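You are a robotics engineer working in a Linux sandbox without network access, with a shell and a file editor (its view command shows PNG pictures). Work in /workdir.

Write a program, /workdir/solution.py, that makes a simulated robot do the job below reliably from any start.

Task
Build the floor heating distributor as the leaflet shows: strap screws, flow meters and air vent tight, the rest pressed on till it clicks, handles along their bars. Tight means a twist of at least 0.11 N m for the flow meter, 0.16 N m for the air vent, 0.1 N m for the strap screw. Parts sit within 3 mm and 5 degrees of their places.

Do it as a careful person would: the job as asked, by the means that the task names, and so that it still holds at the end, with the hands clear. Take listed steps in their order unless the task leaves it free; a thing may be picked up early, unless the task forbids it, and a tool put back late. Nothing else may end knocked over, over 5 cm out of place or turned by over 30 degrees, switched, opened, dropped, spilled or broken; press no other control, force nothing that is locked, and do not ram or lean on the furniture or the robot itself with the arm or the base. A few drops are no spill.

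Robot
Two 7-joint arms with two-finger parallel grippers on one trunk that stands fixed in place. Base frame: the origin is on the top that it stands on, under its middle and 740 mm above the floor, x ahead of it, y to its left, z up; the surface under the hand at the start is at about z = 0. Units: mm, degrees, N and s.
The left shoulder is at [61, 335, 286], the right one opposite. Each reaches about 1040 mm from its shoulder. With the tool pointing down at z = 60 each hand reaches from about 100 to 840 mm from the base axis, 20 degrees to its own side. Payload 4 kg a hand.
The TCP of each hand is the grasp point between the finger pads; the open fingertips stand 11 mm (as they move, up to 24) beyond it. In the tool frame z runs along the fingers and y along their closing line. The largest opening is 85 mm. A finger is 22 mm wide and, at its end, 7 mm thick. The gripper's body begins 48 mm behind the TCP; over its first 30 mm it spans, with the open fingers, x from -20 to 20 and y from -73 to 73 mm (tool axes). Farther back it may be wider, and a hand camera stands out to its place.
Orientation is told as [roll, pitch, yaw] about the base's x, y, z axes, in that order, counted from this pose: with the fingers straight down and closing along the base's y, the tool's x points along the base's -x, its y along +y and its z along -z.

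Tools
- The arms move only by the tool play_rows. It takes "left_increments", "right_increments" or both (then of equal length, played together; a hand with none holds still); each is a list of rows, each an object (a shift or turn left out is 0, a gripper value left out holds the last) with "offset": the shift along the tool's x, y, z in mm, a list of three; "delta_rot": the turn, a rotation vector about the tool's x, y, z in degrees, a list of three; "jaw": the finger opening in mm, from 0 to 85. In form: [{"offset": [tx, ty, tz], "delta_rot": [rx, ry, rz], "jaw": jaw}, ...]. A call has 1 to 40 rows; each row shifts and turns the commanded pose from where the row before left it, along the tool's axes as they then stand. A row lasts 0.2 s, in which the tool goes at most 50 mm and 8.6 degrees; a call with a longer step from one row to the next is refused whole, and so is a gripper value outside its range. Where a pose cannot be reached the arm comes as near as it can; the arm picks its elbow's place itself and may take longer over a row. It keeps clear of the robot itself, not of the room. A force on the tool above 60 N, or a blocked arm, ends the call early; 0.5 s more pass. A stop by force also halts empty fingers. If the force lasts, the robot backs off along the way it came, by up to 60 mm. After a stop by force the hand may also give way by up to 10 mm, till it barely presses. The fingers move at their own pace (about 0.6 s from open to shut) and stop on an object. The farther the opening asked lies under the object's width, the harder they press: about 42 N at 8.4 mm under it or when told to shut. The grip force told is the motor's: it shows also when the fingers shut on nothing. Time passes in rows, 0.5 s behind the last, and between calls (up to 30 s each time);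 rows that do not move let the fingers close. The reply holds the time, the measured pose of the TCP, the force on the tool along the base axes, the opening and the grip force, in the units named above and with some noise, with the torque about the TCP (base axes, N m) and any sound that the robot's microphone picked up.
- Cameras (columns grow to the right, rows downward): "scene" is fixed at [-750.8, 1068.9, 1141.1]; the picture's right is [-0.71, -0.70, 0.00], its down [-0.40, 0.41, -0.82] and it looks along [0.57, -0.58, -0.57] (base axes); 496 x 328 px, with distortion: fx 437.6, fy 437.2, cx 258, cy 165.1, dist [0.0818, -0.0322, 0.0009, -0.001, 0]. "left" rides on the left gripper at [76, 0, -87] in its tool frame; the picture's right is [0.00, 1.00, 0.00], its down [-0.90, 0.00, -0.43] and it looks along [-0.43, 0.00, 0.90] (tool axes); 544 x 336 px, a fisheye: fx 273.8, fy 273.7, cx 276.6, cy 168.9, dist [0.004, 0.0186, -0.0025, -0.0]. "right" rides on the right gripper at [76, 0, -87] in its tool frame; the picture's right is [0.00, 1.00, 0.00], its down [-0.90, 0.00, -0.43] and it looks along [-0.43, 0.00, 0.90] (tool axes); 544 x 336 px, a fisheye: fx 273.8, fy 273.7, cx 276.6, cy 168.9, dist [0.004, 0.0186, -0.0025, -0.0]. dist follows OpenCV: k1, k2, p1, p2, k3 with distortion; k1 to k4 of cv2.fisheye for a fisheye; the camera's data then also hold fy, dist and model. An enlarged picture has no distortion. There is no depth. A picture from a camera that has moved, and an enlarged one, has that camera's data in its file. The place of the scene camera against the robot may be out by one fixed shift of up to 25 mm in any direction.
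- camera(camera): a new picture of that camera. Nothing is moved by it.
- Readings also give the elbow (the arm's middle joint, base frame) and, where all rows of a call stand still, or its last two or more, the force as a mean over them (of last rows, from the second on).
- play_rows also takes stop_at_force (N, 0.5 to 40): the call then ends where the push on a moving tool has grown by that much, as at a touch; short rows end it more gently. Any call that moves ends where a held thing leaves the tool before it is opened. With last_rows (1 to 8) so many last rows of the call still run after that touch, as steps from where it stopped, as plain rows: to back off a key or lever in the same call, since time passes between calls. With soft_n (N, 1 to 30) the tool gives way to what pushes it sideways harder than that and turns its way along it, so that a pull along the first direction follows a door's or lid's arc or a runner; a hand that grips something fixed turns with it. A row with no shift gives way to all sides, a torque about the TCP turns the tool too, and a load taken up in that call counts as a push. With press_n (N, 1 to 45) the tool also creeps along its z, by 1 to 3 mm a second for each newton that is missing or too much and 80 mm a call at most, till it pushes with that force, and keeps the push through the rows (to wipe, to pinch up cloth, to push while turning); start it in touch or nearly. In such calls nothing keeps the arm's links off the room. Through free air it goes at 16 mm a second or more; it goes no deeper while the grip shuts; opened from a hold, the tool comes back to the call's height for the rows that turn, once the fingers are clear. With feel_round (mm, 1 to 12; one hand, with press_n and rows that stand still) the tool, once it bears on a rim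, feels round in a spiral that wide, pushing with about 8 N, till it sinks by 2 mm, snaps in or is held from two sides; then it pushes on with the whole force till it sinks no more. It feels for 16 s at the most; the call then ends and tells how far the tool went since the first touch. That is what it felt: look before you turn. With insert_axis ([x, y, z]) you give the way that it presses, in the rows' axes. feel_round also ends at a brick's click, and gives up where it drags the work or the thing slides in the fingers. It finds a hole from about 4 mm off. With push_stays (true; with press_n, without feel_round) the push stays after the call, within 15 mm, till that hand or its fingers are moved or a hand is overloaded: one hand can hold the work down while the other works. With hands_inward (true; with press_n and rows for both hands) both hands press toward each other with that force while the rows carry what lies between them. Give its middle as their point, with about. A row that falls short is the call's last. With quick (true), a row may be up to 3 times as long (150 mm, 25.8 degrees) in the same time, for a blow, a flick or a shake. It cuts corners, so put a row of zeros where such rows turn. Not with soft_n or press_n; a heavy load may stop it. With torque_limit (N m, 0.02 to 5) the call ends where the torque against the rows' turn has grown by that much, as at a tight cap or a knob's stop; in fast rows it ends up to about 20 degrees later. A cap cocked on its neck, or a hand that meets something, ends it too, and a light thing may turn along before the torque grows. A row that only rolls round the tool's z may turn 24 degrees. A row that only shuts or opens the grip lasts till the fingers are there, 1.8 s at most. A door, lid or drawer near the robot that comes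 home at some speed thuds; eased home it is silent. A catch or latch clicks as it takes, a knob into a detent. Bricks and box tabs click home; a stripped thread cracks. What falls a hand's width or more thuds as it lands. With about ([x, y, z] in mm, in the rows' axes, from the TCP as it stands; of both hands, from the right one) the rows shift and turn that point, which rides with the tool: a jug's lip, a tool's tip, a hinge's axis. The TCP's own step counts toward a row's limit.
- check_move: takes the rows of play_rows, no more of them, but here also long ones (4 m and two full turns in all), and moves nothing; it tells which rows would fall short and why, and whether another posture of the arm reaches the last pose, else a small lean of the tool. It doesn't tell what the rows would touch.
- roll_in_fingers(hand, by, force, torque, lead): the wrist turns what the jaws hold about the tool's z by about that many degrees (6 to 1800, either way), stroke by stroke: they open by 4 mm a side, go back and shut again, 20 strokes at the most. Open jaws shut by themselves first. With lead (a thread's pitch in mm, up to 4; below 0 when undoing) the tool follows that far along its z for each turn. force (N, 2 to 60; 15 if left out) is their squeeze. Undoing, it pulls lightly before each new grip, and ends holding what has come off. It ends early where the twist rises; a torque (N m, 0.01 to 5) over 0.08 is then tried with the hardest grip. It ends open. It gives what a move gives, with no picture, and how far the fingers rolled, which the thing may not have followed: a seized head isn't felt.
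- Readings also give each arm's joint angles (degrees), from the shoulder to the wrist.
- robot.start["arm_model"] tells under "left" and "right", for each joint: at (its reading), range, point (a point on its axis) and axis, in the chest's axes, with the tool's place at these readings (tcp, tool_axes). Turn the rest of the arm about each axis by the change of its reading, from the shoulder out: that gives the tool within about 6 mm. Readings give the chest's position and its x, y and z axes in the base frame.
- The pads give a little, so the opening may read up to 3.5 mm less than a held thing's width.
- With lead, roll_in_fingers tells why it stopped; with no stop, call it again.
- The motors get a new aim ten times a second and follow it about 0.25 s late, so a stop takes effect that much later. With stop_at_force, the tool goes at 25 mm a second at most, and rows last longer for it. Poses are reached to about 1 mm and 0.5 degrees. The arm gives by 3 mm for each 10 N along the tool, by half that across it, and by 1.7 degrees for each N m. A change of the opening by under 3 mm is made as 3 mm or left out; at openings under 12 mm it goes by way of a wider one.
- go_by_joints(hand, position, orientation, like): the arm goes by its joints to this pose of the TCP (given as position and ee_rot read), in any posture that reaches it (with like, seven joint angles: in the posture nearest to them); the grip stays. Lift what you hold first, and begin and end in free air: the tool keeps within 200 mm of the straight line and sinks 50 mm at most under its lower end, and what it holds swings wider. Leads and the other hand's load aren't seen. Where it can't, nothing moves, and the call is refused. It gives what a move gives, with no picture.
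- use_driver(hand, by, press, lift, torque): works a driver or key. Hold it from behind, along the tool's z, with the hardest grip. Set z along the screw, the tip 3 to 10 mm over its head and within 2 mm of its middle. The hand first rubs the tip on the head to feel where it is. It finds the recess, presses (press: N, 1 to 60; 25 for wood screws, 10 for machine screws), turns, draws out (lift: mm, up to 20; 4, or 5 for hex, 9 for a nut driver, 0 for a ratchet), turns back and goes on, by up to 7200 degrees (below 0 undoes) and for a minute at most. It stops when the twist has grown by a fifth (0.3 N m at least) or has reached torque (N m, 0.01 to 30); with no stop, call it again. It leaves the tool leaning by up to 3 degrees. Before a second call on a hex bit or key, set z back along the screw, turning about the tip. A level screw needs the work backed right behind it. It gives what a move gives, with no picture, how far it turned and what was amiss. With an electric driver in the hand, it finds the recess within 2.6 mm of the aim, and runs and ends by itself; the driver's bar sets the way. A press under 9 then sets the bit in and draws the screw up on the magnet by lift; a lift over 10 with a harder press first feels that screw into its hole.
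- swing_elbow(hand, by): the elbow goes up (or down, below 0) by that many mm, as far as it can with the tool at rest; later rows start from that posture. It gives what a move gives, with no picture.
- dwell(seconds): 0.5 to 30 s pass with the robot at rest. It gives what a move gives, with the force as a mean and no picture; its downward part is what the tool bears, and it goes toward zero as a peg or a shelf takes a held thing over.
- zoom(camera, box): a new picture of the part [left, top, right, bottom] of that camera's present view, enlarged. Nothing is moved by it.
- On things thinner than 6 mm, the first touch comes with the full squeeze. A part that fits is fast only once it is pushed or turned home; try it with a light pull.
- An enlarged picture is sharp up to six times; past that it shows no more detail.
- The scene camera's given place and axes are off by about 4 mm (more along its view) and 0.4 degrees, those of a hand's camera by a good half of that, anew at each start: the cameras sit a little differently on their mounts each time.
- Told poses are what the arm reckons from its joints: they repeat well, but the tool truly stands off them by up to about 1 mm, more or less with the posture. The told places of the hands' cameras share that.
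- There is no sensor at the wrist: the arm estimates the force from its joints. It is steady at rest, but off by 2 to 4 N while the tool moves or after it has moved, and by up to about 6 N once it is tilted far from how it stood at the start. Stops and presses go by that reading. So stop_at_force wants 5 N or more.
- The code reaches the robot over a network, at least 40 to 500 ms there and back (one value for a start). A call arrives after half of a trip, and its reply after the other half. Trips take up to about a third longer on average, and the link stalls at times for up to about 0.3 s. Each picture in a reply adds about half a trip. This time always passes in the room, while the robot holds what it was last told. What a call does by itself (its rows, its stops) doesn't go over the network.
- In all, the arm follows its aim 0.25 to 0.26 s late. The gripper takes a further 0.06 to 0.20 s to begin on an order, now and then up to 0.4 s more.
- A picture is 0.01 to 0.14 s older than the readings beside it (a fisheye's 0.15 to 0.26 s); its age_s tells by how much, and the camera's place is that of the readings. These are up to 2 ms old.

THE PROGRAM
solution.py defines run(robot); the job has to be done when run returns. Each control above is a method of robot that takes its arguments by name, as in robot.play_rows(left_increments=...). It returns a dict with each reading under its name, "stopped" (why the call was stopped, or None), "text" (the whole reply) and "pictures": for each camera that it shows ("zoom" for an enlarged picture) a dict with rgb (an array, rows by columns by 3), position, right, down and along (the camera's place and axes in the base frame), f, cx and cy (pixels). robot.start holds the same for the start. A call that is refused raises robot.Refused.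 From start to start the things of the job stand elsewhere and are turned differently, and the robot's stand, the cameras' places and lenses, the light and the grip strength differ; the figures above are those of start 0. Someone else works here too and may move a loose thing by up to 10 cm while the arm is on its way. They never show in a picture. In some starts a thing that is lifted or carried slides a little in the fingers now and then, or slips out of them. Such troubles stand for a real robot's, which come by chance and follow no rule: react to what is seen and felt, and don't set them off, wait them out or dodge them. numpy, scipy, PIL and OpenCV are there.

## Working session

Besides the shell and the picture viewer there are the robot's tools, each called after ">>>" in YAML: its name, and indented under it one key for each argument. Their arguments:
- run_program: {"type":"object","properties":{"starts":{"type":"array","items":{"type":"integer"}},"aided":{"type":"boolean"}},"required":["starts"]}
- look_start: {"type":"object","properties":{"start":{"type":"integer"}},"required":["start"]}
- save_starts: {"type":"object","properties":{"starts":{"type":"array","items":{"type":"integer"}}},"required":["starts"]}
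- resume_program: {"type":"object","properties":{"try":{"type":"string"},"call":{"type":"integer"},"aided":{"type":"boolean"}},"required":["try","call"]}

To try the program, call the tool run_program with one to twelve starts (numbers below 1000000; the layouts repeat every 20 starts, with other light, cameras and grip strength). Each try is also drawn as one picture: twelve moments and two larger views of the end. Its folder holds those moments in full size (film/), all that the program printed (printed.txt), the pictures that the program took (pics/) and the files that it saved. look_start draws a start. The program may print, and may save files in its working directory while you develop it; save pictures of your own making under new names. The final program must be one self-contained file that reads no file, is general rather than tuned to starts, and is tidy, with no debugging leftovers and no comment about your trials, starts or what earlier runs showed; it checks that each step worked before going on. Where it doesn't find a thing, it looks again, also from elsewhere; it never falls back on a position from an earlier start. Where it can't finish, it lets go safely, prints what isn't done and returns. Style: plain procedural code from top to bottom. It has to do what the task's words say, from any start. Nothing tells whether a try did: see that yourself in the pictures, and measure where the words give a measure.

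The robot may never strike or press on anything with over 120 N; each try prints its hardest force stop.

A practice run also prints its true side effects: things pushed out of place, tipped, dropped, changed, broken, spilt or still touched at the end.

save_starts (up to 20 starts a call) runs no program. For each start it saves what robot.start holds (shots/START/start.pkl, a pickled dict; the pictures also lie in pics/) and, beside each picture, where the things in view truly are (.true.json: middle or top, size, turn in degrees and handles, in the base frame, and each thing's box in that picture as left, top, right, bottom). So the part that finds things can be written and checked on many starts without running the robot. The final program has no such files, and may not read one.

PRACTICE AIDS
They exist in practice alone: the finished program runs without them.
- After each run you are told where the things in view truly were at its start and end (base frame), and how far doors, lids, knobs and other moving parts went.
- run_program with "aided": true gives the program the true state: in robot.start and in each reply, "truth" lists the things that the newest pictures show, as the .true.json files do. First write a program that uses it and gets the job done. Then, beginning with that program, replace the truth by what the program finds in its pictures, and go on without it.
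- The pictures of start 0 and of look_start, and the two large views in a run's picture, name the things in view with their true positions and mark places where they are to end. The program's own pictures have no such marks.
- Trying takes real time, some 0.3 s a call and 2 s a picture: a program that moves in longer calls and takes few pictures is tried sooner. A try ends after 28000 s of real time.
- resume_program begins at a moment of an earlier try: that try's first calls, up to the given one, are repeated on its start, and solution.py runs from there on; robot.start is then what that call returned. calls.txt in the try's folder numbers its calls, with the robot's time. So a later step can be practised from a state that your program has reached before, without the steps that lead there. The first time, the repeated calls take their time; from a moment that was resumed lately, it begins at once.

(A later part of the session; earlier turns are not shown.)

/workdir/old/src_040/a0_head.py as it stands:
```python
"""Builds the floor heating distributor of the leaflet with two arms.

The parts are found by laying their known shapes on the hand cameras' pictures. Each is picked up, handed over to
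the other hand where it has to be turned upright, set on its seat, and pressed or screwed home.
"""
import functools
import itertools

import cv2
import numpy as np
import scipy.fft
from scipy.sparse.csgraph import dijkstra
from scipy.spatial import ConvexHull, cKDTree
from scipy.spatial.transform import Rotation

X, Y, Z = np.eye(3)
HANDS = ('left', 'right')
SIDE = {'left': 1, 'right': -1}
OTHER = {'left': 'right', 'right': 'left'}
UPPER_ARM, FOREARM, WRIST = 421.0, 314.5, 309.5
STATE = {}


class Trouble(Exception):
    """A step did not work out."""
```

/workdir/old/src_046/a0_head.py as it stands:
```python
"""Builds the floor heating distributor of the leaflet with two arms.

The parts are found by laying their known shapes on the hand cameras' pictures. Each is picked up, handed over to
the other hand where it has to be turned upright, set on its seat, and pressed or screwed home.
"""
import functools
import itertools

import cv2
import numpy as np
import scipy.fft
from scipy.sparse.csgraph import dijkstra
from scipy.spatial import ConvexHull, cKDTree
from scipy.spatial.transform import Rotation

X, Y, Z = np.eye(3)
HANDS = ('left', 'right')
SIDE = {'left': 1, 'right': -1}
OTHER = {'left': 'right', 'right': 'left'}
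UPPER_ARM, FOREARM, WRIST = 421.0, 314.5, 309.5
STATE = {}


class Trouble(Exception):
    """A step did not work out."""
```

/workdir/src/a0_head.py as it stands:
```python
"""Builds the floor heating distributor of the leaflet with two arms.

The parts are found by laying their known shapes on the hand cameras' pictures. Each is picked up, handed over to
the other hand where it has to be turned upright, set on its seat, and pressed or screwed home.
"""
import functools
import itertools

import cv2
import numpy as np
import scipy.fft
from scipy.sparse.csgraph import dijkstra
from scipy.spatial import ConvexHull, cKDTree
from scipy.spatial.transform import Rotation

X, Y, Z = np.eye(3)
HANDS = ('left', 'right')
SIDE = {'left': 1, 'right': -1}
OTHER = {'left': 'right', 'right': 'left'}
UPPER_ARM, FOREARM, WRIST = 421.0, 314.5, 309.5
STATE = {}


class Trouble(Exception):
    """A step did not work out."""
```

```bash
cd /workdir; cat src/f_survey.py; cat tmp/room.py; cat ed.py; cat lg.sh; cat src/a2_hand.py
```

```text
# ---------------------------------------------------------------- getting to know the table

def nearer_hand(point):
    return 'left' if point[1] > 0 else 'right'


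def use(hand):
    """Gets the other arm out of the way."""
    park(OTHER[hand])
    return hand


def find_plate():
    """Looks from more and more places till the plate is seen clearly."""
    views, found = [], []
    for x, y in ((330, 110), (250, 330), (450, 330)):
        for hand in HANDS:
            views += filter(None, [look_at(use(hand), np.array([x, SIDE[hand] * y, 10]), 620)])
        found += identify(views, {'plate': 1}, least=0.33) if views else []
        if any(plate['score'] > 0.47 for plate in found):
            break
    if not found:
        raise Trouble('no plate was found')
    plate = max(found, key=lambda thing: thing['score'])
    return {**plate, 'pose': plate['pose'] @ turn(Z, 180 * (plate['pose'][0, 0] < 0))}


def calibrate_at(hand, plate):
    """Looks at the brackets from many sides, to learn how the camera sits."""
    views = []
    for side, distance, tilt, aside in ((1, 230, 0, 0), (1, 230, 25, 80), (-1, 260, -20, 60), (0, 450, 0, 120),
                                        (1, 230, 0, 160), (0, 450, 15, -60), (-1, 260, 20, -45), (1, 230, -25, -100)):
        point = apply(plate['pose'], [0, 92 * side * SIDE[hand], 55])
        views += filter(None, [look_at(hand, point, 0.85 * distance, distance, (tilt, 0, 20, -20),
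                                       aside + np.array([0, 20, -20, 40, -40]))])
    keep_views('cal_' + hand, views)  #dev
    score = calibrate(hand, views, plate)
    log('cal', hand, len(views), STATE['mount'][hand][:3, 3].round(2), rotvec(STATE['mount'][hand]).round(2), round(score, 2), plate['pose'][:3, 3].round(1))  #dev
    if len(views) < 4 or score < 0.3:
        STATE['mount'][hand] = np.eye(4)


def tour(hand, staggered=False):
    """Close and wide views of a hand's half of the table."""
    close, wide, back = [], [], 95 * staggered
    for row, y in enumerate(np.array([95, 285, 475, 665]) - back):
        for x in (np.array([60, 250, 440, 630]) + back)[::(-1) ** row]:
            point = np.array([x, SIDE[hand] * y, 10.0])
            if on_table(point, -70) and (view := look_at(hand, point, 270, turns=TURNS + 70 * staggered)):
                close.append(view)
                if 150 < x < 540 and y < 500:
                    wide.append(snap(hand, point, 600))
    return close, wide


def survey():
    """Finds the plate, the parts, and all else that stands on the table."""
    plate = find_plate()
    STATE['things'].append(plate)
    close, wide = [], []
    for hand in HANDS[::-1]:
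        calibrate_at(use(hand), plate)
        for views, more in zip((close, wide), tour(hand)):
            views += more
    keep_views('small', close); keep_views('wide', wide)  #dev
    STATE['things'] = [plate, find_leaflet(wide, plate['pose']), *find_cradles(wide, plate['pose'])]
    middling = ('flow meter', 'actuator', 'air vent', 'thermometer', 'red handle', 'blue handle', 'lock ring', 'block')
    for views, kinds, rests, least in ((wide, ('flow bar', 'return bar', 'driver'), 3, 0.45), (close, ('strap',), 1, 0.45),
                                       (close, middling, 1, 0.42), (close, ('screw', 'cap'), 1, 0.38)):
        STATE['things'] += identify(views, {kind: COUNTS.get(kind, 1) for kind in kinds}, standing(), rests, least)
    log('survey', *[f"{t['kind']}{middle_of(t).round().astype(int).tolist()}{t.get('score', 0):.2f}".replace(' ', '') for t in STATE['things']])  #dev
    return plate


def sweeps(kind, near):
    """Sets of views in which to seek a part: first from two sides round where it was, then of the whole table."""
    if near is not None:
        hand, views = nearer_hand(near), []
        for each, aside in ((hand, 0), (hand, 100), (OTHER[hand], 0)):
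            if len(views) < 2:
                turns = TURNS + aside + 70 * STATE['troubles']
                views += filter(None, [look_at(use(each), near, 260 + LENGTHS[kind], 450, turns=turns)])
        yield views
    for staggered, hand in itertools.product((True, False), HANDS if near is None or near[1] > 0 else HANDS[::-1]):
        close, wide = tour(use(hand), staggered)
        yield wide if LENGTHS[kind] > 200 else close


def search(kind, near=None):
    """Finds one more part of a kind; a place where a close look has not borne it out counts less."""
    def merit(thing):
        return thing['score'] - 0.12 * sum(other == kind and np.linalg.norm((middle_of(thing) - place)[:2]) < 6
                                           for other, place in STATE['misses'])

    found = []
    for views in filter(None, sweeps(kind, near)):
        found += identify(views, {kind: 2}, standing(), least=0.42)
        keep_case('f', views, {'kind': kind, 'pose': shift(*(near if near is not None else Z))}) if len(views) < 3 else 0  #dev
        log('  sweep', kind, len(views), *[f"{middle_of(t).round().tolist()}{t['score']:.2f}" for t in found])  #dev
        if max(map(merit, found), default=0) > 0.48:
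            break
    if not found:
        raise Trouble(f'no {kind} was found')
    STATE['things'].append(max(found, key=merit))
    log('found', kind, middle_of(STATE['things'][-1]).round(), STATE['things'][-1]['pose'][2, :3].round(1), off_truth(STATE['things'][-1]))  #dev


def forget(part):
    """Takes a part off the map, to be sought where it was last."""
    STATE['things'] = [thing for thing in STATE['things'] if thing is not part]
    STATE['lost'].append((part['kind'], middle_of(part) * [1, 1, 0]))
    STATE['misses'].append(STATE['lost'][-1])


def other_poses(kind, pose):
    """A small part turned end for end; after a trouble, in all the ways in which it could be resting there."""
    place = shift(*apply(pose, MIDDLES[kind])) @ turn(Z, heading(pose[:3, 0 if 'handle' in kind else 2]))
    rests, step = (RESTS[kind], 30) if STATE['troubles'] else (RESTS[kind][:1], 180)
    return [settled({'kind': kind, 'pose': place @ turn(Z, yaw) @ turned @ shift(*slide * Z - MIDDLES[kind])})
            for turned, period in rests for yaw in range(0, max(period, 1), step)
            for slide in (0, 5)[:1 + (yaw == 180)] if LENGTHS[kind] < 100]


def hole_shows(views, pose):
    """Above 0 if the views show a dark hole in the foot of a cap at this pose, below if they show none there."""
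    rings = np.array([[radius * turn(Z, yaw)[:3, 0] for yaw in range(0, 360, 20)] for radius in (1, 2.3, 3.3, 4.1, 5.3)])
    total = 0
    for view in views:
        facing = -unit(apply(inverse(pose), view['pose'][:3, 3]))[2]
        if facing > 0.2 and in_sight(view, apply(pose, rings[2])).all():
            light = sample(colour_planes(view['rgb']), project(view, apply(pose, rings)))[..., 0]
            total += facing * (np.median(light[4]) - np.percentile(light[:4], 16) - 0.4)
    return total


def measure(part, views):
    """Fits a loose part to close views; says how surely the newest one that has it in sight shows it there."""
    kind, shape = part['kind'], SHAPES[part['kind']]
    keep_case('m', views, part)  #dev
    views = [behind(view, standing(but=part)) for view in views]
    best = first = fit(views, shape, part['pose'], (0, 1, 5), (5, 3, 2, 1))
    for _ in range(2):
        fits = [fit(views, shape, guess, (0, 1, 5), (5, 3, 2, 1)) for guess in other_poses(kind, best[0])]
        best = max([best] + fits, key=lambda fitted: likeness(views, kind, *fitted) + 0.04 * (fitted is first))
    pose, edges = best
    log('  SWITCH %.2f %.2f' % (likeness(views, kind, *first), likeness(views, kind, pose, edges))) if best is not first else 0  #dev
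    if len(views) > 1:
        pose, edges = lying(views, kind, pose)
    if kind == 'cap':
        pose = max(pose, pose @ shift(z=15) @ turn(X, 180), key=lambda either: hole_shows(views, either))
    part['pose'] = pose
    sure = likeness([view for view in views if colour_score(view, kind, pose)[1] > 0.4][-1:] or views, kind, pose, edges)
    log('  measure', kind, middle_of(part).round(1), round(sure, 2), round(edges, 2), off_truth(part)); draw('m_' + kind, views[-1], [part])  #dev
    return sure
exec(open('/workdir/dv2.py').read())
offline(16)
c=case('runs/046_start416/c0479_m_screw.pkl'); part=c['part']; STATE['things']=c['others']+[part]; measure(part,c['views'])
print(things_of('leaflet')[0]['pose'][:3,3])
ops=list(pinch_options(part,standing(but=part))); print(len(ops)); H=airspace()
for o in ops[:20]:
    ways=[way_out(H,o['tool'],gripper_skin(o['opening']),s) for s in (0,40)]
    print(o['number'],round(o['cost'],1),o['tool'][:3,2].round(2),o['tool'][:3,0].round(2),[(w[-1]-w[0])[:3,3].round().tolist() for w in ways],[descent('left',w) is not None for w in ways])
def sub(f,a,b,n=1):
    f='/workdir/src/'+f.replace('.py','')+'.py'; s=open(f).read(); assert s.count(a)>=1,(f,a); assert n!=1 or s.count(a)==1,(f,a,s.count(a)); open(f,'w').write(s.replace(a,b))
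def swap(f,name,new):
    """replace top-level def name(...) by new text"""
    import re
    f='/workdir/src/'+f.replace('.py','')+'.py'; s=open(f).read(); i=s.index('def '+name+'('); m=re.search(r'\n\n\n',s[i:]); j=i+m.start() if m else len(s.rstrip('\n'))
    open(f,'w').write(s[:i]+new.strip('\n')+s[j:])
#!/bin/sh
# usage: ./lg.sh run_dir_prefix [from_time]
sed -e 's/\(left\|right\) joints allow a turn about the tool.s z of: \[[^]]*\]\( | \)\?//g' -e 's/the force on the tool changed by as much as was asked.*/touch/' runs/$1/log.txt | grep -v '> play_rows {[^}]*} *$' | grep -v 'touch$' | awk -v t=${2:-0} -v u=${3:-99999} '$1>=t && $1<=u' | cut -c1-${W:-200} | grep -v '   flat 0' | uniq -f2


# ---------------------------------------------------------------- the gripper, in the tool's frame

DOWN = np.diag([-1.0, 1.0, -1.0, 1.0])
CAMERA = frame([76, 0, -87], [-0.4305, 0, 0.9026], [-0.9026, 0, -0.4305])
PALM = [box((-19.5, 19.5), (-42, 42), (-100, -48), 'black'), lathe([(-360, 47), (-150, 47), (-100, 39)], 'black', 12),
        box((-54, -34), (-20, 20), (-119, -83), 'black'), box((38, 96), (-13, 13), (-120, -83), 'black'),
        box((30, 72), (-45, 45), (-160, -134), 'white')]


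def fingertip(opening):
    """How far the fingertips stand beyond the TCP."""
    return np.interp(opening, [20, 30, 40, 50, 60, 70, 85], [24.2, 23.6, 22.7, 21.0, 19.1, 16.5, 11.3])


@functools.cache
def finger_shape(opening):
    half, tip = opening / 2, fingertip(opening)
    links = [(14, half, tip - 37.5), (14, half + 13.5, tip - 37.5), (14, half + 26 + opening / 13, tip - 46),
             (19.5, 68, -58), (19.5, 69, -92), (19.5, 12, -92), (19.5, 12, -50)]
    return [part for s in (-1, 1) for part in (
        box((-11, 11), (s * half, s * (half + 7)), (tip - 37.5, tip), 'black'),
        box((-8, 8), (s * (half + 7), s * (half + 13)), (tip - 37.5, tip - 6), 'black'),
        piece([(side * x, s * y, z) for side in (-1, 1) for x, y, z in links], 'black'))]


@functools.cache
def gripper_skin(opening):
    fingers = finger_shape(opening)
    return np.r_[skin(fingers[:2] + fingers[3:5], 3.5), skin(fingers[2::3] + PALM[:1], 8), skin(PALM[1:], 14)]
```

```bash
cd /workdir; cat src/d_move.py | sed -n 1,290p; cat src/b_fit.py
```

```text
# ---------------------------------------------------------------- what stands in the way

MAP_CORNER, MAP_SIZE = np.array([-450, -1050]), np.array([1500, 2100])
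ROBOT_FEET = [lathe([(0, 51), (55, 51)], 'black', 16), box((-170, 77), (-29, 29), (85, 103), 'black')] + [
    lathe([(0, 50), (340, 50)], 'white', 12, shift(60, y)) for y in (-330, 330)]
ROBOT_POST = piece([(x, y, z) for x, z in ((30, 0), (30, 110), (-300, 900), (-450, 0)) for y in (-26, 26)], 'black')


def height_map(things):
    """The height of the highest thing over each square millimetre of the table."""
    heights = np.zeros(MAP_SIZE, np.float32)
    for shape, pose in [(ROBOT_FEET + [ROBOT_POST], np.eye(4))] + [(SHAPES[t['kind']], t['pose']) for t in things]:
        for p in shape:
            corners, planes = apply(pose, p['corners']), p['planes'] @ inverse(pose)
            cells = np.clip((corners[:, :2] - MAP_CORNER).round().astype(np.int32), 0, MAP_SIZE - 1)
            low, high = cells.min(0), cells.max(0) + 1
            inside = cv2.fillConvexPoly(np.zeros(high - low, np.uint8), cv2.convexHull((cells - low)[:, ::-1].copy()), 1)
            x, y = np.ogrid[low[0]:high[0], low[1]:high[1]]
            top = np.full(inside.shape, corners[:, 2].max())
            for a, b, c, d in planes[planes[:, 2] > 0.3]:
                top = np.minimum(top, -(a * (x + MAP_CORNER[0]) + b * (y + MAP_CORNER[1]) + d) / c)
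            heights[x, y] = np.maximum(heights[x, y], top * inside)
    return heights


def widened(heights, margin):
    """The map with everything grown sideways by a margin."""
    return cv2.dilate(heights, np.ones((2 * margin + 1,) * 2, np.uint8))


def airspace():
    """The map that a travelling hand has to stay above."""
    return np.maximum(widened(height_map(standing()), 14) + 14, 42)


def gap(heights, points):
    """How far the lowest of the points is above the map."""
    cells = np.clip((points[:, :2] - MAP_CORNER).round().astype(int), 0, MAP_SIZE - 1)
    return (points[:, 2] - heights[cells[:, 0], cells[:, 1]]).min()


def standing(but=None):
    """All known things that are in no hand."""
    return [t for t in STATE['things'] if t is not but and not any(t is held for held in STATE['held'].values())]


def load_skin(hand):
    """Points on a gripper and on what it holds, in the tool's frame; what is held anyhow may hang lower."""
    held, points = STATE['held'][hand], gripper_skin(round(opening_of(hand)))
    if held is None:
        return points
    load = apply(held['grasp'], SKINS[held['kind']])
    return np.r_[points, load, load[::3] + [0, 0, 25 * held['rough']]]


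def skeleton(hand, joints):
    """Balls (x, y, z, radius) that fill an arm: ten in the upper arm, ten in the forearm, the rest in the hand."""
    pose, points, _ = arm_pose(hand, joints)
    hand_balls = np.r_[np.linspace([0, 0, -280, 50], [0, 0, -100, 50], 6),
                       [[0, 40, -65, 40], [0, -40, -65, 40], [0, 35, -10, 35], [0, -35, -10, 35], [65, 0, -125, 50]]]
    held = STATE['held'][hand]
    if held and LENGTHS[held['kind']] > 100:
        hand_balls = np.r_[hand_balls, [[*p, 15] for p in apply(held['grasp'], SKINS[held['kind']][::25])]]
    links = np.r_[np.linspace(points[1], points[3], 10), np.linspace(points[3], points[5], 10)]
    return np.r_[np.c_[links, np.full(20, 55.0)], np.c_[apply(pose, hand_balls[:, :3]), hand_balls[:, 3]]]


def ball_gap(a, b):
    return (np.linalg.norm(a[:, None, :3] - b[:, :3], axis=2) - a[:, None, 3] - b[:, 3]).min()


def arms_clear(hand, joints, other_balls, room=25):
    """Whether a hand is clear of its own upper arm, and the whole arm of the other one."""
    balls = skeleton(hand, joints)
    return ball_gap(balls[22:], balls[:8]) > room - 20 and ball_gap(balls, other_balls) > room


def free_posture(hand, joints, heights, points, room=25):
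    """Whether the hand is above the map and the arms are clear."""
    return (gap(heights, apply(arm_pose(hand, joints)[0], points)) > 0
            and arms_clear(hand, joints, skeleton(OTHER[hand], joints_of(OTHER[hand])), room))


# ---------------------------------------------------------------- moving the arms

def call(control, **arguments):
    """Uses one of the robot's controls and keeps its readings."""
    try:
        reply = getattr(STATE['robot'], control)(**arguments)
    except STATE['robot'].Refused as refusal:
        raise Trouble(f'{control} was refused: {refusal}') from None
    STATE['reading'] = {**STATE['reading'], **reply}
    STATE['snaps'] += any('heard' in line and ('snap' in line or 'click' in line) for line in reply['text'].splitlines())
    log_call(control, arguments, reply)  #dev
    return reply


def tool_of(hand):
    pose = shift(*STATE['reading'][hand + '_position'])
    pose[:3, :3] = Rotation.from_euler('xyz', STATE['reading'][hand + '_ee_rot'], degrees=True).as_matrix()
    return pose @ DOWN


def joints_of(hand):
    return np.array(STATE['reading'][hand + '_joint angles'], float)


def opening_of(hand):
    return float(np.clip(STATE['reading'][hand + '_grip_width'], 0, 85))


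def miss(a, b):
    """How far apart two poses are, in mm or degrees, whichever is more."""
    return max(np.linalg.norm(a[:3, 3] - b[:3, 3]), np.linalg.norm(rotvec(inverse(a) @ b)))


def play(hand, poses, jaw=None, **options):
    """Runs rows through these poses; the reply is that of the last call."""
    for first in range(0, len(poses), 40):
        rows = []
        for pose in poses[first:first + 40]:
            step = inverse(STATE['aim'][hand]) @ pose
            rows.append({'offset': step[:3, 3].tolist(), 'delta_rot': rotvec(step).tolist()})
            rows[-1].update({} if jaw is None else {'jaw': float(np.clip(jaw, 0, 85))})
            STATE['aim'][hand] = pose
        reply = call('play_rows', **{hand + '_increments': rows}, **options)
        if reply['stopped']:
            STATE['aim'][hand] = tool_of(hand)
            break
    return reply


def rest(hand, rows=2, **options):
    return play(hand, [STATE['aim'][hand]] * rows, **options)


def set_jaws(hand, opening):
    """Opens or shuts the fingers; returns the opening that they reach."""
    play(hand, [STATE['aim'][hand]], opening)
    return opening_of(hand)


def mind_stop(hand, reply):
    """Raises a trouble if a call was stopped, unless only because an empty hand came off something."""
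    if reply['stopped'] and (STATE['held'][hand] or 'left the tool' not in reply['stopped']):
        raise Trouble(f'the {hand} hand was {reply["stopped"]}')


def move(hand, goal, step=40.0, jaw=None, within=3.0):
    """Goes straight to a pose in free air, and corrects what the tool misses it by."""
    for attempt in range(5):
        mind_stop(hand, play(hand, between(STATE['aim'][hand], goal, step) + [goal], jaw))
        if miss(tool_of(hand), goal) < (within if attempt < 2 else 3):
            return
        STATE['aim'][hand] = tool_of(hand)
    log('short', hand, (tool_of(hand) - goal)[:3, 3].round(1), miss(tool_of(hand), goal), joints_of(hand), STATE['reading'][hand + '_ft_force'])  #dev
    raise Trouble(f'the {hand} hand fell short')


def shifted(hand, joints, by):
    """The posture with the tool shifted so, or None."""
    pose = arm_pose(hand, joints)[0]
    track = rehearse(hand, joints, between(pose, shift(*by) @ pose))
    return track and track[-1]


def route(hand, last, heights, detours, room):
    """Postures, a short swing apart, by which the arm can get to the last one clear of everything; or None."""
    first, points = joints_of(hand), load_skin(hand)
    stops = [shifted(hand, end, by) for end in (first, last) for by in detours] + [next(postures(hand, HUB[hand]))]
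    stops = np.array([first, last] + [q for q in stops if q is not None and free_posture(hand, q, heights, points, room)])
    costs = np.abs(stops[:, None] - stops).max(2) + 25

    @functools.cache
    def free(a, b):
        track = np.linspace(stops[a], stops[b], int((costs[a, b] - 25) / 3) + 2)[1:]
        return all(free_posture(hand, joints, heights, points, room) for joints in track)

    while (before := dijkstra(costs, indices=0, return_predecessors=True)[1])[1] >= 0:
        way = [1]
        while way[0]:
            way.insert(0, before[way[0]])
        blocked = next((leg for leg in zip(way, way[1:]) if not free(*leg)), None)
        if blocked is None:
            return [joints for a, b in zip(way, way[1:])
                    for joints in np.linspace(stops[a], stops[b], int((costs[a, b] - 25) / 65) + 2)[1:]]
        costs[blocked] = np.inf
    return None


def travel(hand, goal, posture=None):
    """Takes the tool to a pose in free air, round all that stands in the way; plans anew where the arm strays."""
    heights = airspace()
    ends = list(itertools.islice(postures(hand, goal), 3)) if posture is None else [posture]
    for _ in range(4):
        back_out(hand, heights)
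        way = next(filter(None, (route(hand, last, heights, *latitude) for latitude in LATITUDES for last in ends)), None)
        if way and all(swing(hand, arm_pose(hand, joints)[0], joints) for joints in way[:-1]):
            swing(hand, goal, way[-1])
            if miss(tool_of(hand), goal) > 3:
                move(hand, goal)
            return
        if not way:
            break
    raise Trouble(f'the {hand} hand has no free way')


def swing(hand, goal, joints):
    """One short leg of a journey; returns whether it ends in the planned posture."""
    yaw = heading(-goal[:3, 0])
    leaning = turn(Z, -yaw) @ goal @ DOWN
    orientation = [heading([leaning[1, 1], -leaning[1, 2]]), heading([leaning[0, 0], -leaning[2, 0]]), yaw]
    try:
        reply = call('go_by_joints', hand=hand, position=goal[:3, 3].tolist(), orientation=orientation, like=joints.tolist())
    except Trouble as refusal:  #dev
        log('REFUSED', joints_of(hand).round(), joints.round(), str(refusal)[:200])  #dev
        for pose in [arm_pose(hand, q)[0] for q in np.linspace(joints_of(hand), joints, 5)[1:-1]] + [goal]:  #dev
            move(hand, pose)  #dev
    except Trouble:
        for pose in [arm_pose(hand, q)[0] for q in np.linspace(joints_of(hand), joints, 5)[1:-1]] + [goal]:
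            move(hand, pose)
    else:
        STATE['aim'][hand] = tool_of(hand) if reply['stopped'] else goal
        mind_stop(hand, reply)
    log('STRAY', (joints_of(hand) - joints).round(), joints.round()) if np.abs(joints_of(hand) - joints).max() > 8 else 0  #dev
    return np.abs(joints_of(hand) - joints).max() < 15


def way_out(heights, tool, points, spare=0):
    """From a low pose to one above the map: straight up, and then aside if something tall stands close by."""
    def headroom(over, aside):
        return max(20, 6 - gap(over, apply(aside @ tool, points))) + spare

    rise = headroom(heights, np.eye(4))
    if rise < 150 + spare:
        return [tool, shift(z=rise) @ tool]
    asides = [shift(*reach * turn(Z, yaw)[:2, 0]) for reach in (25, 45) for yaw in range(0, 360, 30)]
    aside = min(asides, key=lambda a: headroom(heights, a) + np.linalg.norm(a[:2, 3]) / 2)
    rise = max(headroom(heights, aside), headroom(heights * (heights < 110), np.eye(4)))
    return [tool, shift(z=rise) @ tool, shift(z=rise) @ aside @ tool]


def back_out(hand, heights):
    """Takes the tool clear of the map, or of the low things on it where it is close beside a column."""
    if gap(heights, apply(tool_of(hand), load_skin(hand))) < 4:
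        ways = [way_out(over, STATE['aim'][hand], load_skin(hand)) for over in (heights, heights * (heights < 160))]
        for pose in ways[int(miss(*ways[0][:2]) > 300)][1:]:
            move(hand, pose)


# How widely a route is sought: the shifts from its two ends that it may go by, and the room between the arms.
DETOURS = list(itertools.product((-110, 0, 110), (-110, 0, 110), (25, 130)))
LATITUDES = [([(0, 0, 70), (0, 0, 180)], 25), (DETOURS, 25), (DETOURS, 0)]
HUB = {hand: shift(360, SIDE[hand] * 330, 360) @ turn(Z, 180) @ DOWN for hand in HANDS}
PARKED = {hand: shift(290, SIDE[hand] * 580, 330) @ turn(Z, 180 + SIDE[hand] * 47) @ DOWN for hand in HANDS}


@functools.cache
def parked_balls(hand):
    return skeleton(hand, next(postures(hand, PARKED[hand])))


def park(hand):
    if miss(tool_of(hand), PARKED[hand]) > 10:
        travel(hand, PARKED[hand])


def wake(robot):
    """Reads the start, and brings both hands up and apart."""
    start = robot.start
    STATE.update(robot=robot, reading=start, chest=np.array(start['chest position']), model={}, aim={}, snaps=0,
                 held=dict.fromkeys(HANDS), mount={hand: np.eye(4) for hand in HANDS},
                 gains={hand: colour_gains(start['pictures'][hand]['rgb']) for hand in HANDS},
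                 things=[{'kind': 'unseen', 'pose': np.eye(4)}], lost=[], misses=[], troubles=0)
    log('gains', *[STATE['gains'][hand].round(2) for hand in HANDS])  #dev
    for hand in HANDS:
        model = {name: np.array(value, float) for name, value in start['arm_model'][hand].items()}
        model.update(axis=unit(model['axis']), tool=frame(model['tcp'], *model['tool_axes'][:0:-1]))
        STATE['model'][hand], STATE['aim'][hand] = model, tool_of(hand)
    for hand in sorted(HANDS, key=lambda h: -SIDE[h] * tool_of(h)[1, 3]):
        x, y, z = tool_of(hand)[:3, 3]
        move(hand, shift(380 - x, SIDE[hand] * max(0, 250 - SIDE[hand] * y), max(0, 330 - z)) @ tool_of(hand), jaw=85)
    for hand in HANDS:
        park(hand)
        parked_balls(hand)


# ---------------------------------------------------------------- pictures and fitting shapes to them

def project(view, points):
    """Pixels of base-frame points in an enlarged picture."""
    q = apply(inverse(view['pose']), points)
    return view['centre'] + view['f'] * q[..., :2] / np.maximum(q[..., 2:], 1.0)


def on_plane(view, pixels, z):
    """Where the rays through these pixels meet the level z."""
    rays = np.c_[(np.atleast_2d(pixels) - view['centre']) / view['f'], np.ones(len(np.atleast_2d(pixels)))]
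    rays = rays @ view['pose'][:3, :3].T
    eye = view['pose'][:3, 3]
    return eye + rays * ((z - eye[2]) / np.minimum(rays[:, 2], -0.05))[:, None]


def sample(image, pixels):
    """The image's values at pixels of any array shape."""
    count = pixels.size // 2
    grid = np.resize(pixels.astype(np.float32), (count // 512 + 1, 512, 2))
    values = cv2.remap(image, grid, None, cv2.INTER_LINEAR).reshape(-1, *image.shape[2:])
    return values[:count].reshape(pixels.shape[:-1] + image.shape[2:])


def colour_planes(rgb):
    """The logarithms of brightness and of two colour ratios."""
    r, g, b = cv2.split(cv2.log(cv2.GaussianBlur(rgb.astype(np.float32), (0, 0), 1.1) + 14))
    return cv2.merge([(r + g + b) / 3, r - g, g - b])


def colour_gains(rgb):
    """The factors that take a camera's cast and dimness out, as judged by the wood in a picture of the table."""
    rgb = np.asarray(rgb)[20:250, 100:440]
    yellowish = colour_planes(rgb)[..., 2]
    low, high = np.percentile(yellowish, [70, 90])
    gains = [120, 98, 70] / np.maximum(np.median(rgb[(low <= yellowish) & (yellowish <= high)], axis=0), 1)
    return gains / min(gains.min(), 1)


def plane_gradients(rgb):
    """Gradients along a picture's two axes; colour counts more than shade."""
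    planes = colour_planes(rgb) * np.float32([1, 1.8, 1.8])
    return [cv2.Sobel(planes, -1, dx, 1 - dx, scale=0.125) for dx in (1, 0)]


def remembered(work):
    """Keeps what is worked out from a view, though only for the last few pictures, to spare memory."""
    kept = []

    def fetch(view):
        if not any(view['rgb'] is rgb for rgb, _ in kept):
            kept[:] = kept[-2:] + [(view['rgb'], work(view))]
        return next(value for rgb, value in kept if view['rgb'] is rgb)
    return fetch


@remembered
def gradients(view):
    return plane_gradients(view['rgb'])


def in_sight(view, points):
    """Which of the points neither the robot nor the view's screens hide."""
    seen = sample(view['free'], project(view, points)) > 0
    for screen, place in view.get('screens', ()):
        seen &= ~hidden(screen, apply(inverse(place), points), apply(inverse(place), view['pose'][:3, 3]))
    return seen


def edge_search(view, shape, pose, reach, count):
    """For points on the shape's outline: the picture's strongest edges across it, within reach (mm)."""
    eye = apply(inverse(pose), view['pose'][:3, 3])
    corners = corners_of(shape)
    scale = view['f'] / np.linalg.norm(corners.mean(0) - eye)
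    points, way = outline(shape, eye, max(2.5 / scale, np.ptp(corners, axis=0).sum() * 4 / count))
    points, way = apply(pose, points), way @ pose[:3, :3].T
    pixels = project(view, points)
    tangent = project(view, points + 0.1 * way) - pixels
    free = in_sight(view, points) & (np.linalg.norm(tangent, axis=1) > 0.02 * scale)
    points, pixels, tangent = points[free], pixels[free], unit(tangent[free])
    normal = tangent[:, ::-1] * [1, -1]
    steps = np.arange(-int(reach * scale) - 3, int(reach * scale) + 4)
    line = pixels[:, None] + steps[:, None] * normal[:, None]
    gx, gy = (sample(g, line) for g in gradients(view))
    across = np.linalg.norm(gx * normal[:, None, :1] + gy * normal[:, None, 1:], axis=2)
    along = np.linalg.norm(gx * tangent[:, None, :1] + gy * tangent[:, None, 1:], axis=2)
    before, here, after = across[:, :-2], across[:, 1:-1], across[:, 2:]
    power = np.maximum(here - 1.5 * along[:, 1:-1], 0) * (here >= before) * (here > after)
    offset = steps[1:-1] + 0.5 * (before - after) / np.minimum(before - 2 * here + after, -1e-6)
    best = np.argsort(-power, axis=1)[:, :5]
    power, offset = np.take_along_axis(power, best, 1), np.take_along_axis(offset, best, 1)
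    return {'points': points, 'pixels': pixels, 'normal': normal, 'scale': scale,
            'offset': np.clip(offset, steps[0], steps[-1]), 'strength': power ** 2 / (power ** 2 + 0.035 ** 2)}


def twisted(pivot, twist):
    """The base-frame motion that shifts by twist[:3] and turns by twist[3:] (degrees) in the pivot's frame."""
    return pivot @ shift(*twist[:3]) @ turn(twist[3:], 1) @ inverse(pivot)


def solve_edges(found, slopes, reach, stiffness, strain=0.0):
    """The change of the unknowns that lays most outline points on edges, sought with a narrowing window.

    Springs of the given stiffness, stretched by strain already, hold the unknowns back."""
    offset = np.concatenate([f['offset'] / f['scale'] for f in found])
    strength = np.concatenate([f['strength'] for f in found])
    pixel = np.concatenate([np.full(len(f['offset']), 1 / f['scale']) for f in found])
    slopes = np.concatenate(slopes)
    change = np.zeros(slopes.shape[1])
    for width in reach * np.geomspace(0.6, 0.15, 9):
        miss = offset - (slopes @ change)[:, None]
        pull = strength * np.exp(-0.5 * (miss / np.maximum(width, 0.8 * pixel)[:, None]) ** 2)
        pull /= pull.sum(1, keepdims=True) + 0.25
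        normal_matrix = slopes.T @ (slopes * pull.sum(1)[:, None]) + np.diag(stiffness)
        change += np.linalg.solve(normal_matrix, slopes.T @ (pull * miss).sum(1) - stiffness * (strain + change))
    return change


def edge_slopes(view, found, motions):
    """How far (mm) each small motion carries the outline points across their edges."""
    return np.stack([((project(view, apply(m, found['points'])) - found['pixels']) * found['normal']).sum(1)
                     for m in motions], axis=1) / found['scale']


def edge_score(found):
    """The share of outline points that lie on an edge."""
    hits = [(f['strength'] * (np.abs(f['offset']) < max(1.6, 0.45 * f['scale']))).max(1, initial=0) for f in found]
    return np.concatenate(hits).sum() / max(sum(map(len, hits)), 20)


def fit(views, shape, pose, free, reaches=(4, 2, 1), axes=np.eye(4), count=400, spread=(4, 14)):
    """Moves a shape till its outline lies on the views' edges; returns its pose and the score.

    free lists what may change: 0 to 2 are shifts along, 3 to 5 turns about the given axes. spread tells
    how far the pose is likely to be off, in mm and in degrees; a view's slack, how far the view itself is."""
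    slacks = np.repeat([view.get('slack', 0.001) for view in views], 2)
    stiffness = np.r_[np.where(np.array(free) < 3, *spread), slacks] ** -2.0
    strain = np.zeros(len(stiffness))

    def search_all(reach):
        return [edge_search(view, shape, shift(*view['pose'][:3, :2] @ aside) @ pose, reach, count)
                for view, aside in zip(views, strain[len(free):].reshape(-1, 2))]

    for reach in reaches:
        pivot = shift(*apply(pose, corners_of(shape).mean(0)))
        pivot[:3, :3] = axes[:3, :3]
        motions = [twisted(pivot, 0.1 * np.eye(6)[k]) for k in free]
        found = search_all(reach)
        slopes = [np.c_[10 * edge_slopes(view, f, motions), np.kron(own, f['normal'])]
                  for view, f, own in zip(views, found, np.eye(len(views)))]
        change = solve_edges(found, slopes, reach, stiffness, strain)
        pose, strain = twisted(pivot, change[:len(free)] @ np.eye(6)[list(free)]) @ pose, strain + change
    return pose, edge_score(search_all(0.6))
```

```bash
cd /workdir; grep -n "peck\|down screw" runs/046_start557/log.txt | cut -c1-140 | head -40; grep -h "peck" runs/04[06]_*/log.txt runs/039_*/log.txt | awk '{print $3}' | sort -n | uniq -c
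```

```text
116:820 #465   down screw [0.1, -0.2, 14.0]
118:822 #467   peck 0 178 [-0.7, 0.4, 8.4]
120:825 #469   peck 1 178 [-0.6, 0.1, 8.5]
122:827 #471   peck 2 178 [0.4, 0.1, 8.5]
124:829 #473   peck 3 178 [1.0, 0.5, 8.8]
126:832 #475   peck 4 178 [0.9, 0.0, 8.8]
128:834 #477   peck 5 178 [-0.5, 0.5, 8.7]
130:837 #479   peck 6 178 [-1.4, -0.1, 8.7]
132:839 #481   peck 7 178 [-0.4, -0.5, 8.7]
134:842 #483   peck 8 178 [1.5, -0.9, 8.4]
136:844 #485   peck 9 178 [1.4, 1.2, 8.5]
138:847 #487   peck 10 178 [-1.8, 1.9, 3.6]
140:849 #489   peck 11 178 [-1.3, 1.3, 2.8]
177:1146 #662   down screw [1.0, -0.5, 0.5]
     54 peck
```

```bash
cd /workdir; grep -H "peck\|down screw" runs/04[06]_*/log.txt runs/039_*/log.txt | sed 's/runs.//; s/.log.txt//' | cut -c1-100 | grep -v start557 | grep -B1 peck | grep -v '^--' | head -90; W=150 ./lg.sh 046_start557 845 900
```

```text
040_start402:764 #450   down screw [0.1, -0.3, 5.7]
040_start402:768 #452   peck 0 27 [1.5, 0.0, 0.9]
040_start404:963 #478   down screw [-0.5, -0.5, 5.9]
040_start404:966 #480   peck 0 16 [1.5, 0.9, 0.9]
040_start405:868 #414   down screw [0.2, 0.4, 6.2]
040_start405:871 #416   peck 0 31 [0.6, 0.7, 6.3]
040_start405:874 #418   peck 1 31 [0.6, 0.4, 6.2]
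040_start405:877 #420   peck 2 31 [-1.1, 0.2, 6.1]
040_start405:880 #422   peck 3 31 [-0.8, 0.0, 6.2]
040_start405:883 #424   peck 4 31 [-0.4, -1.1, 6.3]
040_start405:886 #426   peck 5 31 [1.0, -0.6, 6.2]
040_start405:890 #428   peck 6 31 [1.6, 1.0, 1.7]
040_start405:1250 #502   down screw [-0.1, 0.1, 6.3]
040_start405:1253 #504   peck 0 -12 [1.3, -0.1, 1.5]
040_start408:750 #428   down screw [-0.2, -0.1, 6.0]
040_start408:753 #430   peck 0 -74 [1.3, -0.2, 1.0]
040_start409:1424 #580   down screw [-0.3, 0.3, 2.7]
040_start409:1427 #582   peck 0 123 [-0.2, 0.7, 0.7]
040_start410:1166 #524   down screw [0.0, -0.0, 6.0]
040_start410:1169 #526   peck 0 4 [1.4, 0.4, 1.2]
046_start403:697 #394   down screw [0.4, 0.1, 6.2]
046_start403:699 #396   peck 0 40 [0.7, 0.1, 6.2]
046_start403:702 #398   peck 1 40 [-0.3, 0.8, 6.4]
046_start403:705 #400   peck 2 40 [-0.9, 0.4, 6.3]
046_start403:707 #402   peck 3 40 [-0.7, -0.2, 6.2]
046_start403:710 #404   peck 4 40 [-0.0, -1.0, 6.4]
046_start403:713 #406   peck 5 40 [0.4, 1.5, 1.4]
046_start406:794 #432   down screw [0.2, 0.4, 4.9]
046_start406:797 #434   peck 0 50 [1.2, -0.1, 0.1]
046_start406:1152 #512   down screw [-0.2, 0.0, 4.4]
046_start406:1155 #514   peck 0 169 [-0.6, 0.2, 1.2]
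046_start407:777 #453   down screw [-0.0, -0.0, 5.4]
046_start407:780 #455   peck 0 13 [1.5, 0.3, 0.4]
046_start411:717 #425   down screw [0.5, 0.3, 5.0]
046_start411:719 #427   peck 0 8 [1.3, 0.2, 1.0]
046_start413:1055 #500   down screw [-0.1, 0.4, 4.7]
046_start413:1058 #502   peck 0 -165 [-0.6, -0.1, 0.4]
046_start416:688 #408   down screw [-0.2, -0.6, 5.1]
046_start416:691 #410   peck 0 150 [-0.3, 0.6, 0.5]
046_start418:1056 #507   down screw [0.5, 0.1, 14.2]
046_start418:1060 #509   peck 0 4 [1.5, -0.8, 3.6]
046_start418:1062 #511   peck 1 4 [1.0, -0.6, 4.0]
046_start418:1066 #513   peck 2 4 [1.0, -0.3, 3.6]
046_start418:1068 #515   peck 3 4 [0.8, -0.6, 3.6]
046_start418:1071 #517   peck 4 4 [0.9, -0.3, 3.5]
046_start418:1074 #519   peck 5 4 [0.7, -0.5, 3.7]
046_start418:1077 #521   peck 6 4 [1.6, -0.1, 3.7]
046_start418:1080 #523   peck 7 4 [1.3, 0.1, 3.7]
046_start418:1083 #525   peck 8 4 [-0.4, 1.9, 3.1]
046_start418:1086 #527   peck 9 4 [-0.1, 1.9, 2.6]
046_start505:619 #402   down screw [0.2, 0.4, 5.6]
046_start505:622 #404   peck 0 17 [0.9, 0.3, 0.8]
039_start16:1152 #491   down screw [0.3, 0.2, 6.5]
039_start16:1155 #493   peck 0 -6 [1.2, -0.2, 1.4]
039_start17:1569 #804   down screw [0.1, 0.1, 5.2]
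039_start17:1572 #806   peck 0 -5 [1.2, 0.1, 0.6]
039_start18:705 #412   down screw [-0.0, -0.2, 3.5]
039_start18:708 #414   peck 0 -179 [-0.1, -0.5, 2.1]
039_start6:1135 #526   down screw [-0.4, 0.6, 4.8]
039_start6:1137 #528   peck 0 -141 [-1.0, -0.7, 2.9]
039_start6:1140 #530   peck 1 -141 [-1.0, -0.5, 0.5]
039_start7:1190 #527   down screw [0.3, 0.1, 5.7]
039_start7:1193 #529   peck 0 -168 [-1.2, -0.8, 0.9]
847 #487   peck 10 178 [-1.8, 1.9, 3.6]
849 #489   peck 11 178 [-1.3, 1.3, 2.8]
850 #490     > play_rows {} heard: thud
851 #491     > play_rows {} heard: thud, thud
852 #492     > play_rows {} heard: thud
854 #494   floor -0.5
858 #496     > roll_in_fingers {'hand': 'right', 'by': 720, 'force': 30, 'lead': 0.05, 'torque': 0.15000000000000002} fingers rolled: 0.0 | strokes: 0
858 #496   roll -0.3 [0.2, 0.0, -0.3] 0.2 0.0
864 #501   top screw -3.9 force 0 snapped False
864 #501 trouble the screw is not home
881 #510   sweep screw 2
```

```bash
cd /workdir; W=170 ./lg.sh 046_start414 | grep -i "strap" | head -50; ls runs/046_start414/ | grep strap | grep pkl; cat tmp/remeas.py; cat dv2.py
```

```text
489 #291   measure strap [461.4, -246.2, 7.5] 0.96 0.96 ERR [0, 1, -1] tilt 0/0
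489 #291 pick strap right [461.0, -246.0, 7.0] cost 0.1 tilt 0 True 0
495 #295   measure strap [461.3, -246.3, 7.5] 0.9 0.88 ERR [0, 1, -1] tilt 0/0
501 #298   height strap -0.1
510 #304   hold strap moved 1.5 edges 0.71 w 18.0 [-0.5, -0.3, 0.3][-0.0, 1.3, -0.0] ERR [0, 1, 0] tilt 0/0
519 #309   hold strap moved 0.9 edges 0.61 w 18.0 [-0.3, 0.0, 0.2][0.0, 0.7, -0.0] ERR [0, 0, 0] tilt 0/0
529 #315   down strap [-0.3, -0.1, 0.3]
542 #324   top strap -0.2 force 36 snapped False
542 #324 done strap
547 #328   measure strap [480.0, -47.0, 7.5] 0.95 0.95 ERR [0, 1, -1] tilt 0/0
547 #328 pick strap right [480.0, -47.0, 7.0] cost 0.1 tilt 0 True 0
552 #332   measure strap [480.0, -47.0, 7.5] 0.39 0.44 
560 #335   height strap -13.2
560 #335 trouble the strap was not felt
579 #345   measure strap [479.3, -44.7, 7.5] 0.41 0.4 
579 #345 pick strap left [479.0, -45.0, 7.0] cost 0.2 tilt 0 True 0
596 #352   measure strap [479.2, -44.8, 7.5] 0.53 0.42 
603 #355   height strap -13.7
603 #355 trouble the strap was not felt
639 #370   measure strap [479.2, -44.1, 7.5] 0.51 0.4 
639 #370 pick strap right [479.0, -44.0, 7.0] cost 2.2 tilt 0 True 1
652 #376   measure strap [479.2, -44.2, 7.5] 0.39 0.41 
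658 #379   height strap 0.0
666 #385   hold strap moved 1.3 edges 0.29 w 18.0 [-0.9, -0.4, -0.7][-0.0, 0.9, -0.0] 
679 #391   both strap [-0.9, -0.5, -0.6][0.0, 0.9, -0.0] 0.21 0.21 2 
696 #398 trouble the strap has slipped
723 #411   measure strap [477.9, -44.6, 7.5] 0.51 0.41 
723 #411 pick strap left [478.0, -45.0, 7.0] cost 2.3 tilt 0 True 0
736 #417   measure strap [478.0, -44.7, 7.5] 0.38 0.39 
744 #420   height strap -13.6
744 #420 trouble the strap was not felt
772 #433   measure strap [478.0, -44.4, 7.5] 0.41 0.4 
772 #433 pick strap left [478.0, -44.0, 7.0] cost 4.6 tilt 0 True 1
783 #438   measure strap [478.0, -44.4, 7.5] 0.51 0.4 
789 #441   height strap 0.1
797 #447   hold strap moved 0.8 edges 0.30 w 18.0 [0.9, 0.3, -1.3][-0.0, -0.0, 0.0] 
797 #447   both strap [0.1, 0.3, -0.7][-0.0, 0.9, -0.0] 0.31 0.31 1 
812 #452   hold strap moved 1.0 edges 0.19 w 18.0 [-0.0, -0.6, 0.5][-0.0, -0.0, 0.0] 
826 #458   both strap [9.8, -0.6, 0.2][0.0, -1.0, 0.0] 0.28 0.22 2 
839 #462 trouble the strap has slid in the fingers
842 #464 aside strap [160.0, -88.0, 33.0]
870 #478   measure strap [160.3, -60.7, 7.5] 0.39 0.34 
870 #478 pick strap left [160.0, -61.0, 7.0] cost 4.0 tilt 0 True 0
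880 #483   measure strap [160.4, -60.8, 7.5] 0.5 0.37 
888 #486   height strap -13.2
888 #486 trouble the strap was not felt
888 #486 trouble the strap could not be taken
927 #501   sweep strap 2 [160.0, -130.0, 7.0]0.93
927 #501 found strap [160.0, -130.0, 7.0] [0.0, 0.0, 1.0] ERR [-1, 1, -1] tilt 0/0
963 #516   measure strap [160.4, -130.4, 7.5] 0.86 0.9 ERR [-1, 1, -1] tilt 0/0
c0291_m_strap.pkl
c0295_m_strap.pkl
c0304_h_strap.pkl
c0309_h_strap.pkl
c0328_m_strap.pkl
c0332_m_strap.pkl
c0345_m_strap.pkl
c0352_m_strap.pkl
c0370_m_strap.pkl
c0376_m_strap.pkl
c0385_h_strap.pkl
c0391_s_strap.pkl
c0411_m_strap.pkl
c0417_m_strap.pkl
c0433_m_strap.pkl
c0438_m_strap.pkl
c0447_h_strap.pkl
c0447_s_strap.pkl
c0452_h_strap.pkl
c0458_s_strap.pkl
c0478_m_strap.pkl
c0483_m_strap.pkl
c0501_f_strap.pkl
c0516_m_strap.pkl
c0521_m_strap.pkl
c0530_h_strap.pkl
c0535_h_strap.pkl
c0624_t_strap.pkl
c0705_t_strap.pkl
exec(open('/workdir/dv2.py').read())
offline(17)
L=[]
def log(*a,quiet=False): L.append(a)
for d in sys.argv[1:]:
    old={int(l.split()[1][1:]):l for l in open(d+'/log.txt') if '  measure' in l}
    for f in sorted(glob.glob(d+'/c*_m_*.pkl')):
        c=case(f); STATE['things']=c['others']+[c['part']]; s=measure(c['part'],c['views']); n=int(f.split('/c')[1][:4])
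        m=re.search(r'(\[.*?\]) ([\d.]+) ([\d.]+)',old[n]); p=np.array(eval(m[1]))
        if abs(s-float(m[2]))>0.06 or np.abs(p-middle_of(c['part'])).max()>0.8: print(f[5:],len(c['views']),m[2],round(s,2),(middle_of(c['part'])-p).round(1),old[n].split(m[3])[-1].strip())
import pickle,glob,re,os,sys,time,json
os.chdir('/workdir')
for f in ['src/a0_head.py','src/a_geom.py','src/a1_parts.py','src/a2_hand.py']+sorted(glob.glob('src/[b-z]*.py')): exec(compile(open(f).read(),f,'exec'))
def views_of(run,name='small'):
    vs=pickle.load(open(f'{run}/{name}.pkl','rb'))
    for v in vs:
        h,w=v['rgb'].shape[:2]; v['free']=np.unpackbits(v['free'])[:h*w].reshape(h,w)
    return vs
def photo_mosaic(vs,z=10,s=1.0,box=(-70,760,-790,790)):
    xs=np.arange(box[1],box[0],-1/s); ys=np.arange(box[3],box[2],-1/s); P=np.dstack([*np.meshgrid(xs,ys,indexing='ij'),np.full((len(xs),len(ys)),z)])
    out=np.zeros(P.shape,np.uint8); best=np.full(P.shape[:2],1e9)
    for v in vs:
        u=project(v,P).astype(np.float32); c=on_plane(v,[272,272],z)[0]
        d=np.abs(P[...,:2]-c[:2]).max(2)+1e3*(cv2.remap(v['free'],u,None,1)<0.99); m=d<best
        out[m]=cv2.remap(v['rgb'],u,None,1)[m]; best[m]=d[m]
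    return out[:,:,::-1].copy()
def overlay(view,items,s=1,gain=1.1,colour=(0,255,0)):
    im=cv2.resize(np.clip(view['rgb'][:,:,::-1]*gain,0,255).astype(np.uint8),None,fx=s,fy=s)
    for shape,pose in items:
        eye=apply(inverse(pose),view['pose'][:3,3]); sc=view['f']/np.linalg.norm(eye)
        P,_=outline(shape,eye,3/sc/s)
        for u in project(view,apply(pose,P)):
            x,y=((u+0.5)*s-0.5).round().astype(int)
            if 0<=x<im.shape[1] and 0<=y<im.shape[0]: im[y,x]=colour
    return im
def sheet(ims,cols,out):
    H=max(i.shape[0] for i in ims);W=max(i.shape[1] for i in ims); M=np.zeros((-(-len(ims)//cols)*H,cols*W,3),np.uint8)
    for k,i in enumerate(ims): M[k//cols*H:k//cols*H+i.shape[0],k%cols*W:k%cols*W+i.shape[1]]=i
    cv2.imwrite(out,M)
RUNS={int(d.split('start')[1])%20:d for d in sorted(glob.glob('runs/03[123]_start*')) if os.path.exists(d+'/small.pkl')}
NAMES={'bracket strap':'strap','valve actuator':'actuator','red valve handle':'red handle','blue valve handle':'blue handle','strap screw':'screw'}
def truth_of(k):
    out=[]
    for f in glob.glob(f'shots/{k}/pics/*.true.json'):
        for t in json.load(open(f))['things']:
            kind=NAMES.get(t['name'],t['name'])
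            if kind not in SHAPES or any(o[0]==kind and np.linalg.norm(np.subtract(o[2]['centre'],t['centre']))<3 for o in out): continue
            c=corners_of(SHAPES[kind]); mid=(c.min(0)+c.max(0))/2
            if 'bar' in kind: mid=np.array([-9.3,0,-3]); R=turn(Z,t['yaw'])@turn(X,t['tilt'])
            else: R=turn(Z,t['yaw'])@turn(Y,t['tilt'])
            out.append((kind,shift(*t['centre'])@R@shift(*-mid),t))
    return out
def log(*a,quiet=False): print(*a)
def draw(*a): pass
def offline(k):
    start=pickle.load(open(f'shots/{k}/start.pkl','rb'))
    STATE.update(reading=dict(start), chest=np.array(start['chest position']), model={}, aim={}, snaps=0, lost=[], misses=[], troubles=0,held=dict.fromkeys(HANDS), mount={h: np.eye(4) for h in HANDS})
    for hand in HANDS:
        model = {name: np.array(value, float) for name, value in start['arm_model'][hand].items()}
        model.update(axis=unit(model['axis']), tool=frame(model['tcp'], *model['tool_axes'][:0:-1]))
        STATE['model'][hand], STATE['aim'][hand] = model, tool_of(hand)
def inject(hand): return None
def keep_case(*a,**k): pass
def off_truth(p): return ''
def change_of(part, pose, tool):
    return str((inverse(tool)[:3, :3] @ apply(pose - part['pose'], MIDDLES[part['kind']])).round(1).tolist()) + str(rotvec(inverse(tool) @ pose @ inverse(part['pose']) @ tool).round(1).tolist())
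def case(f):
    c=pickle.load(open(f,'rb'))
    for v in c['views']:
        v['rgb']=cv2.imdecode(v.pop('jpg'),1); h,w=v['rgb'].shape[:2]; v['free']=np.unpackbits(v['free'])[:h*w].reshape(h,w)
    return c
```

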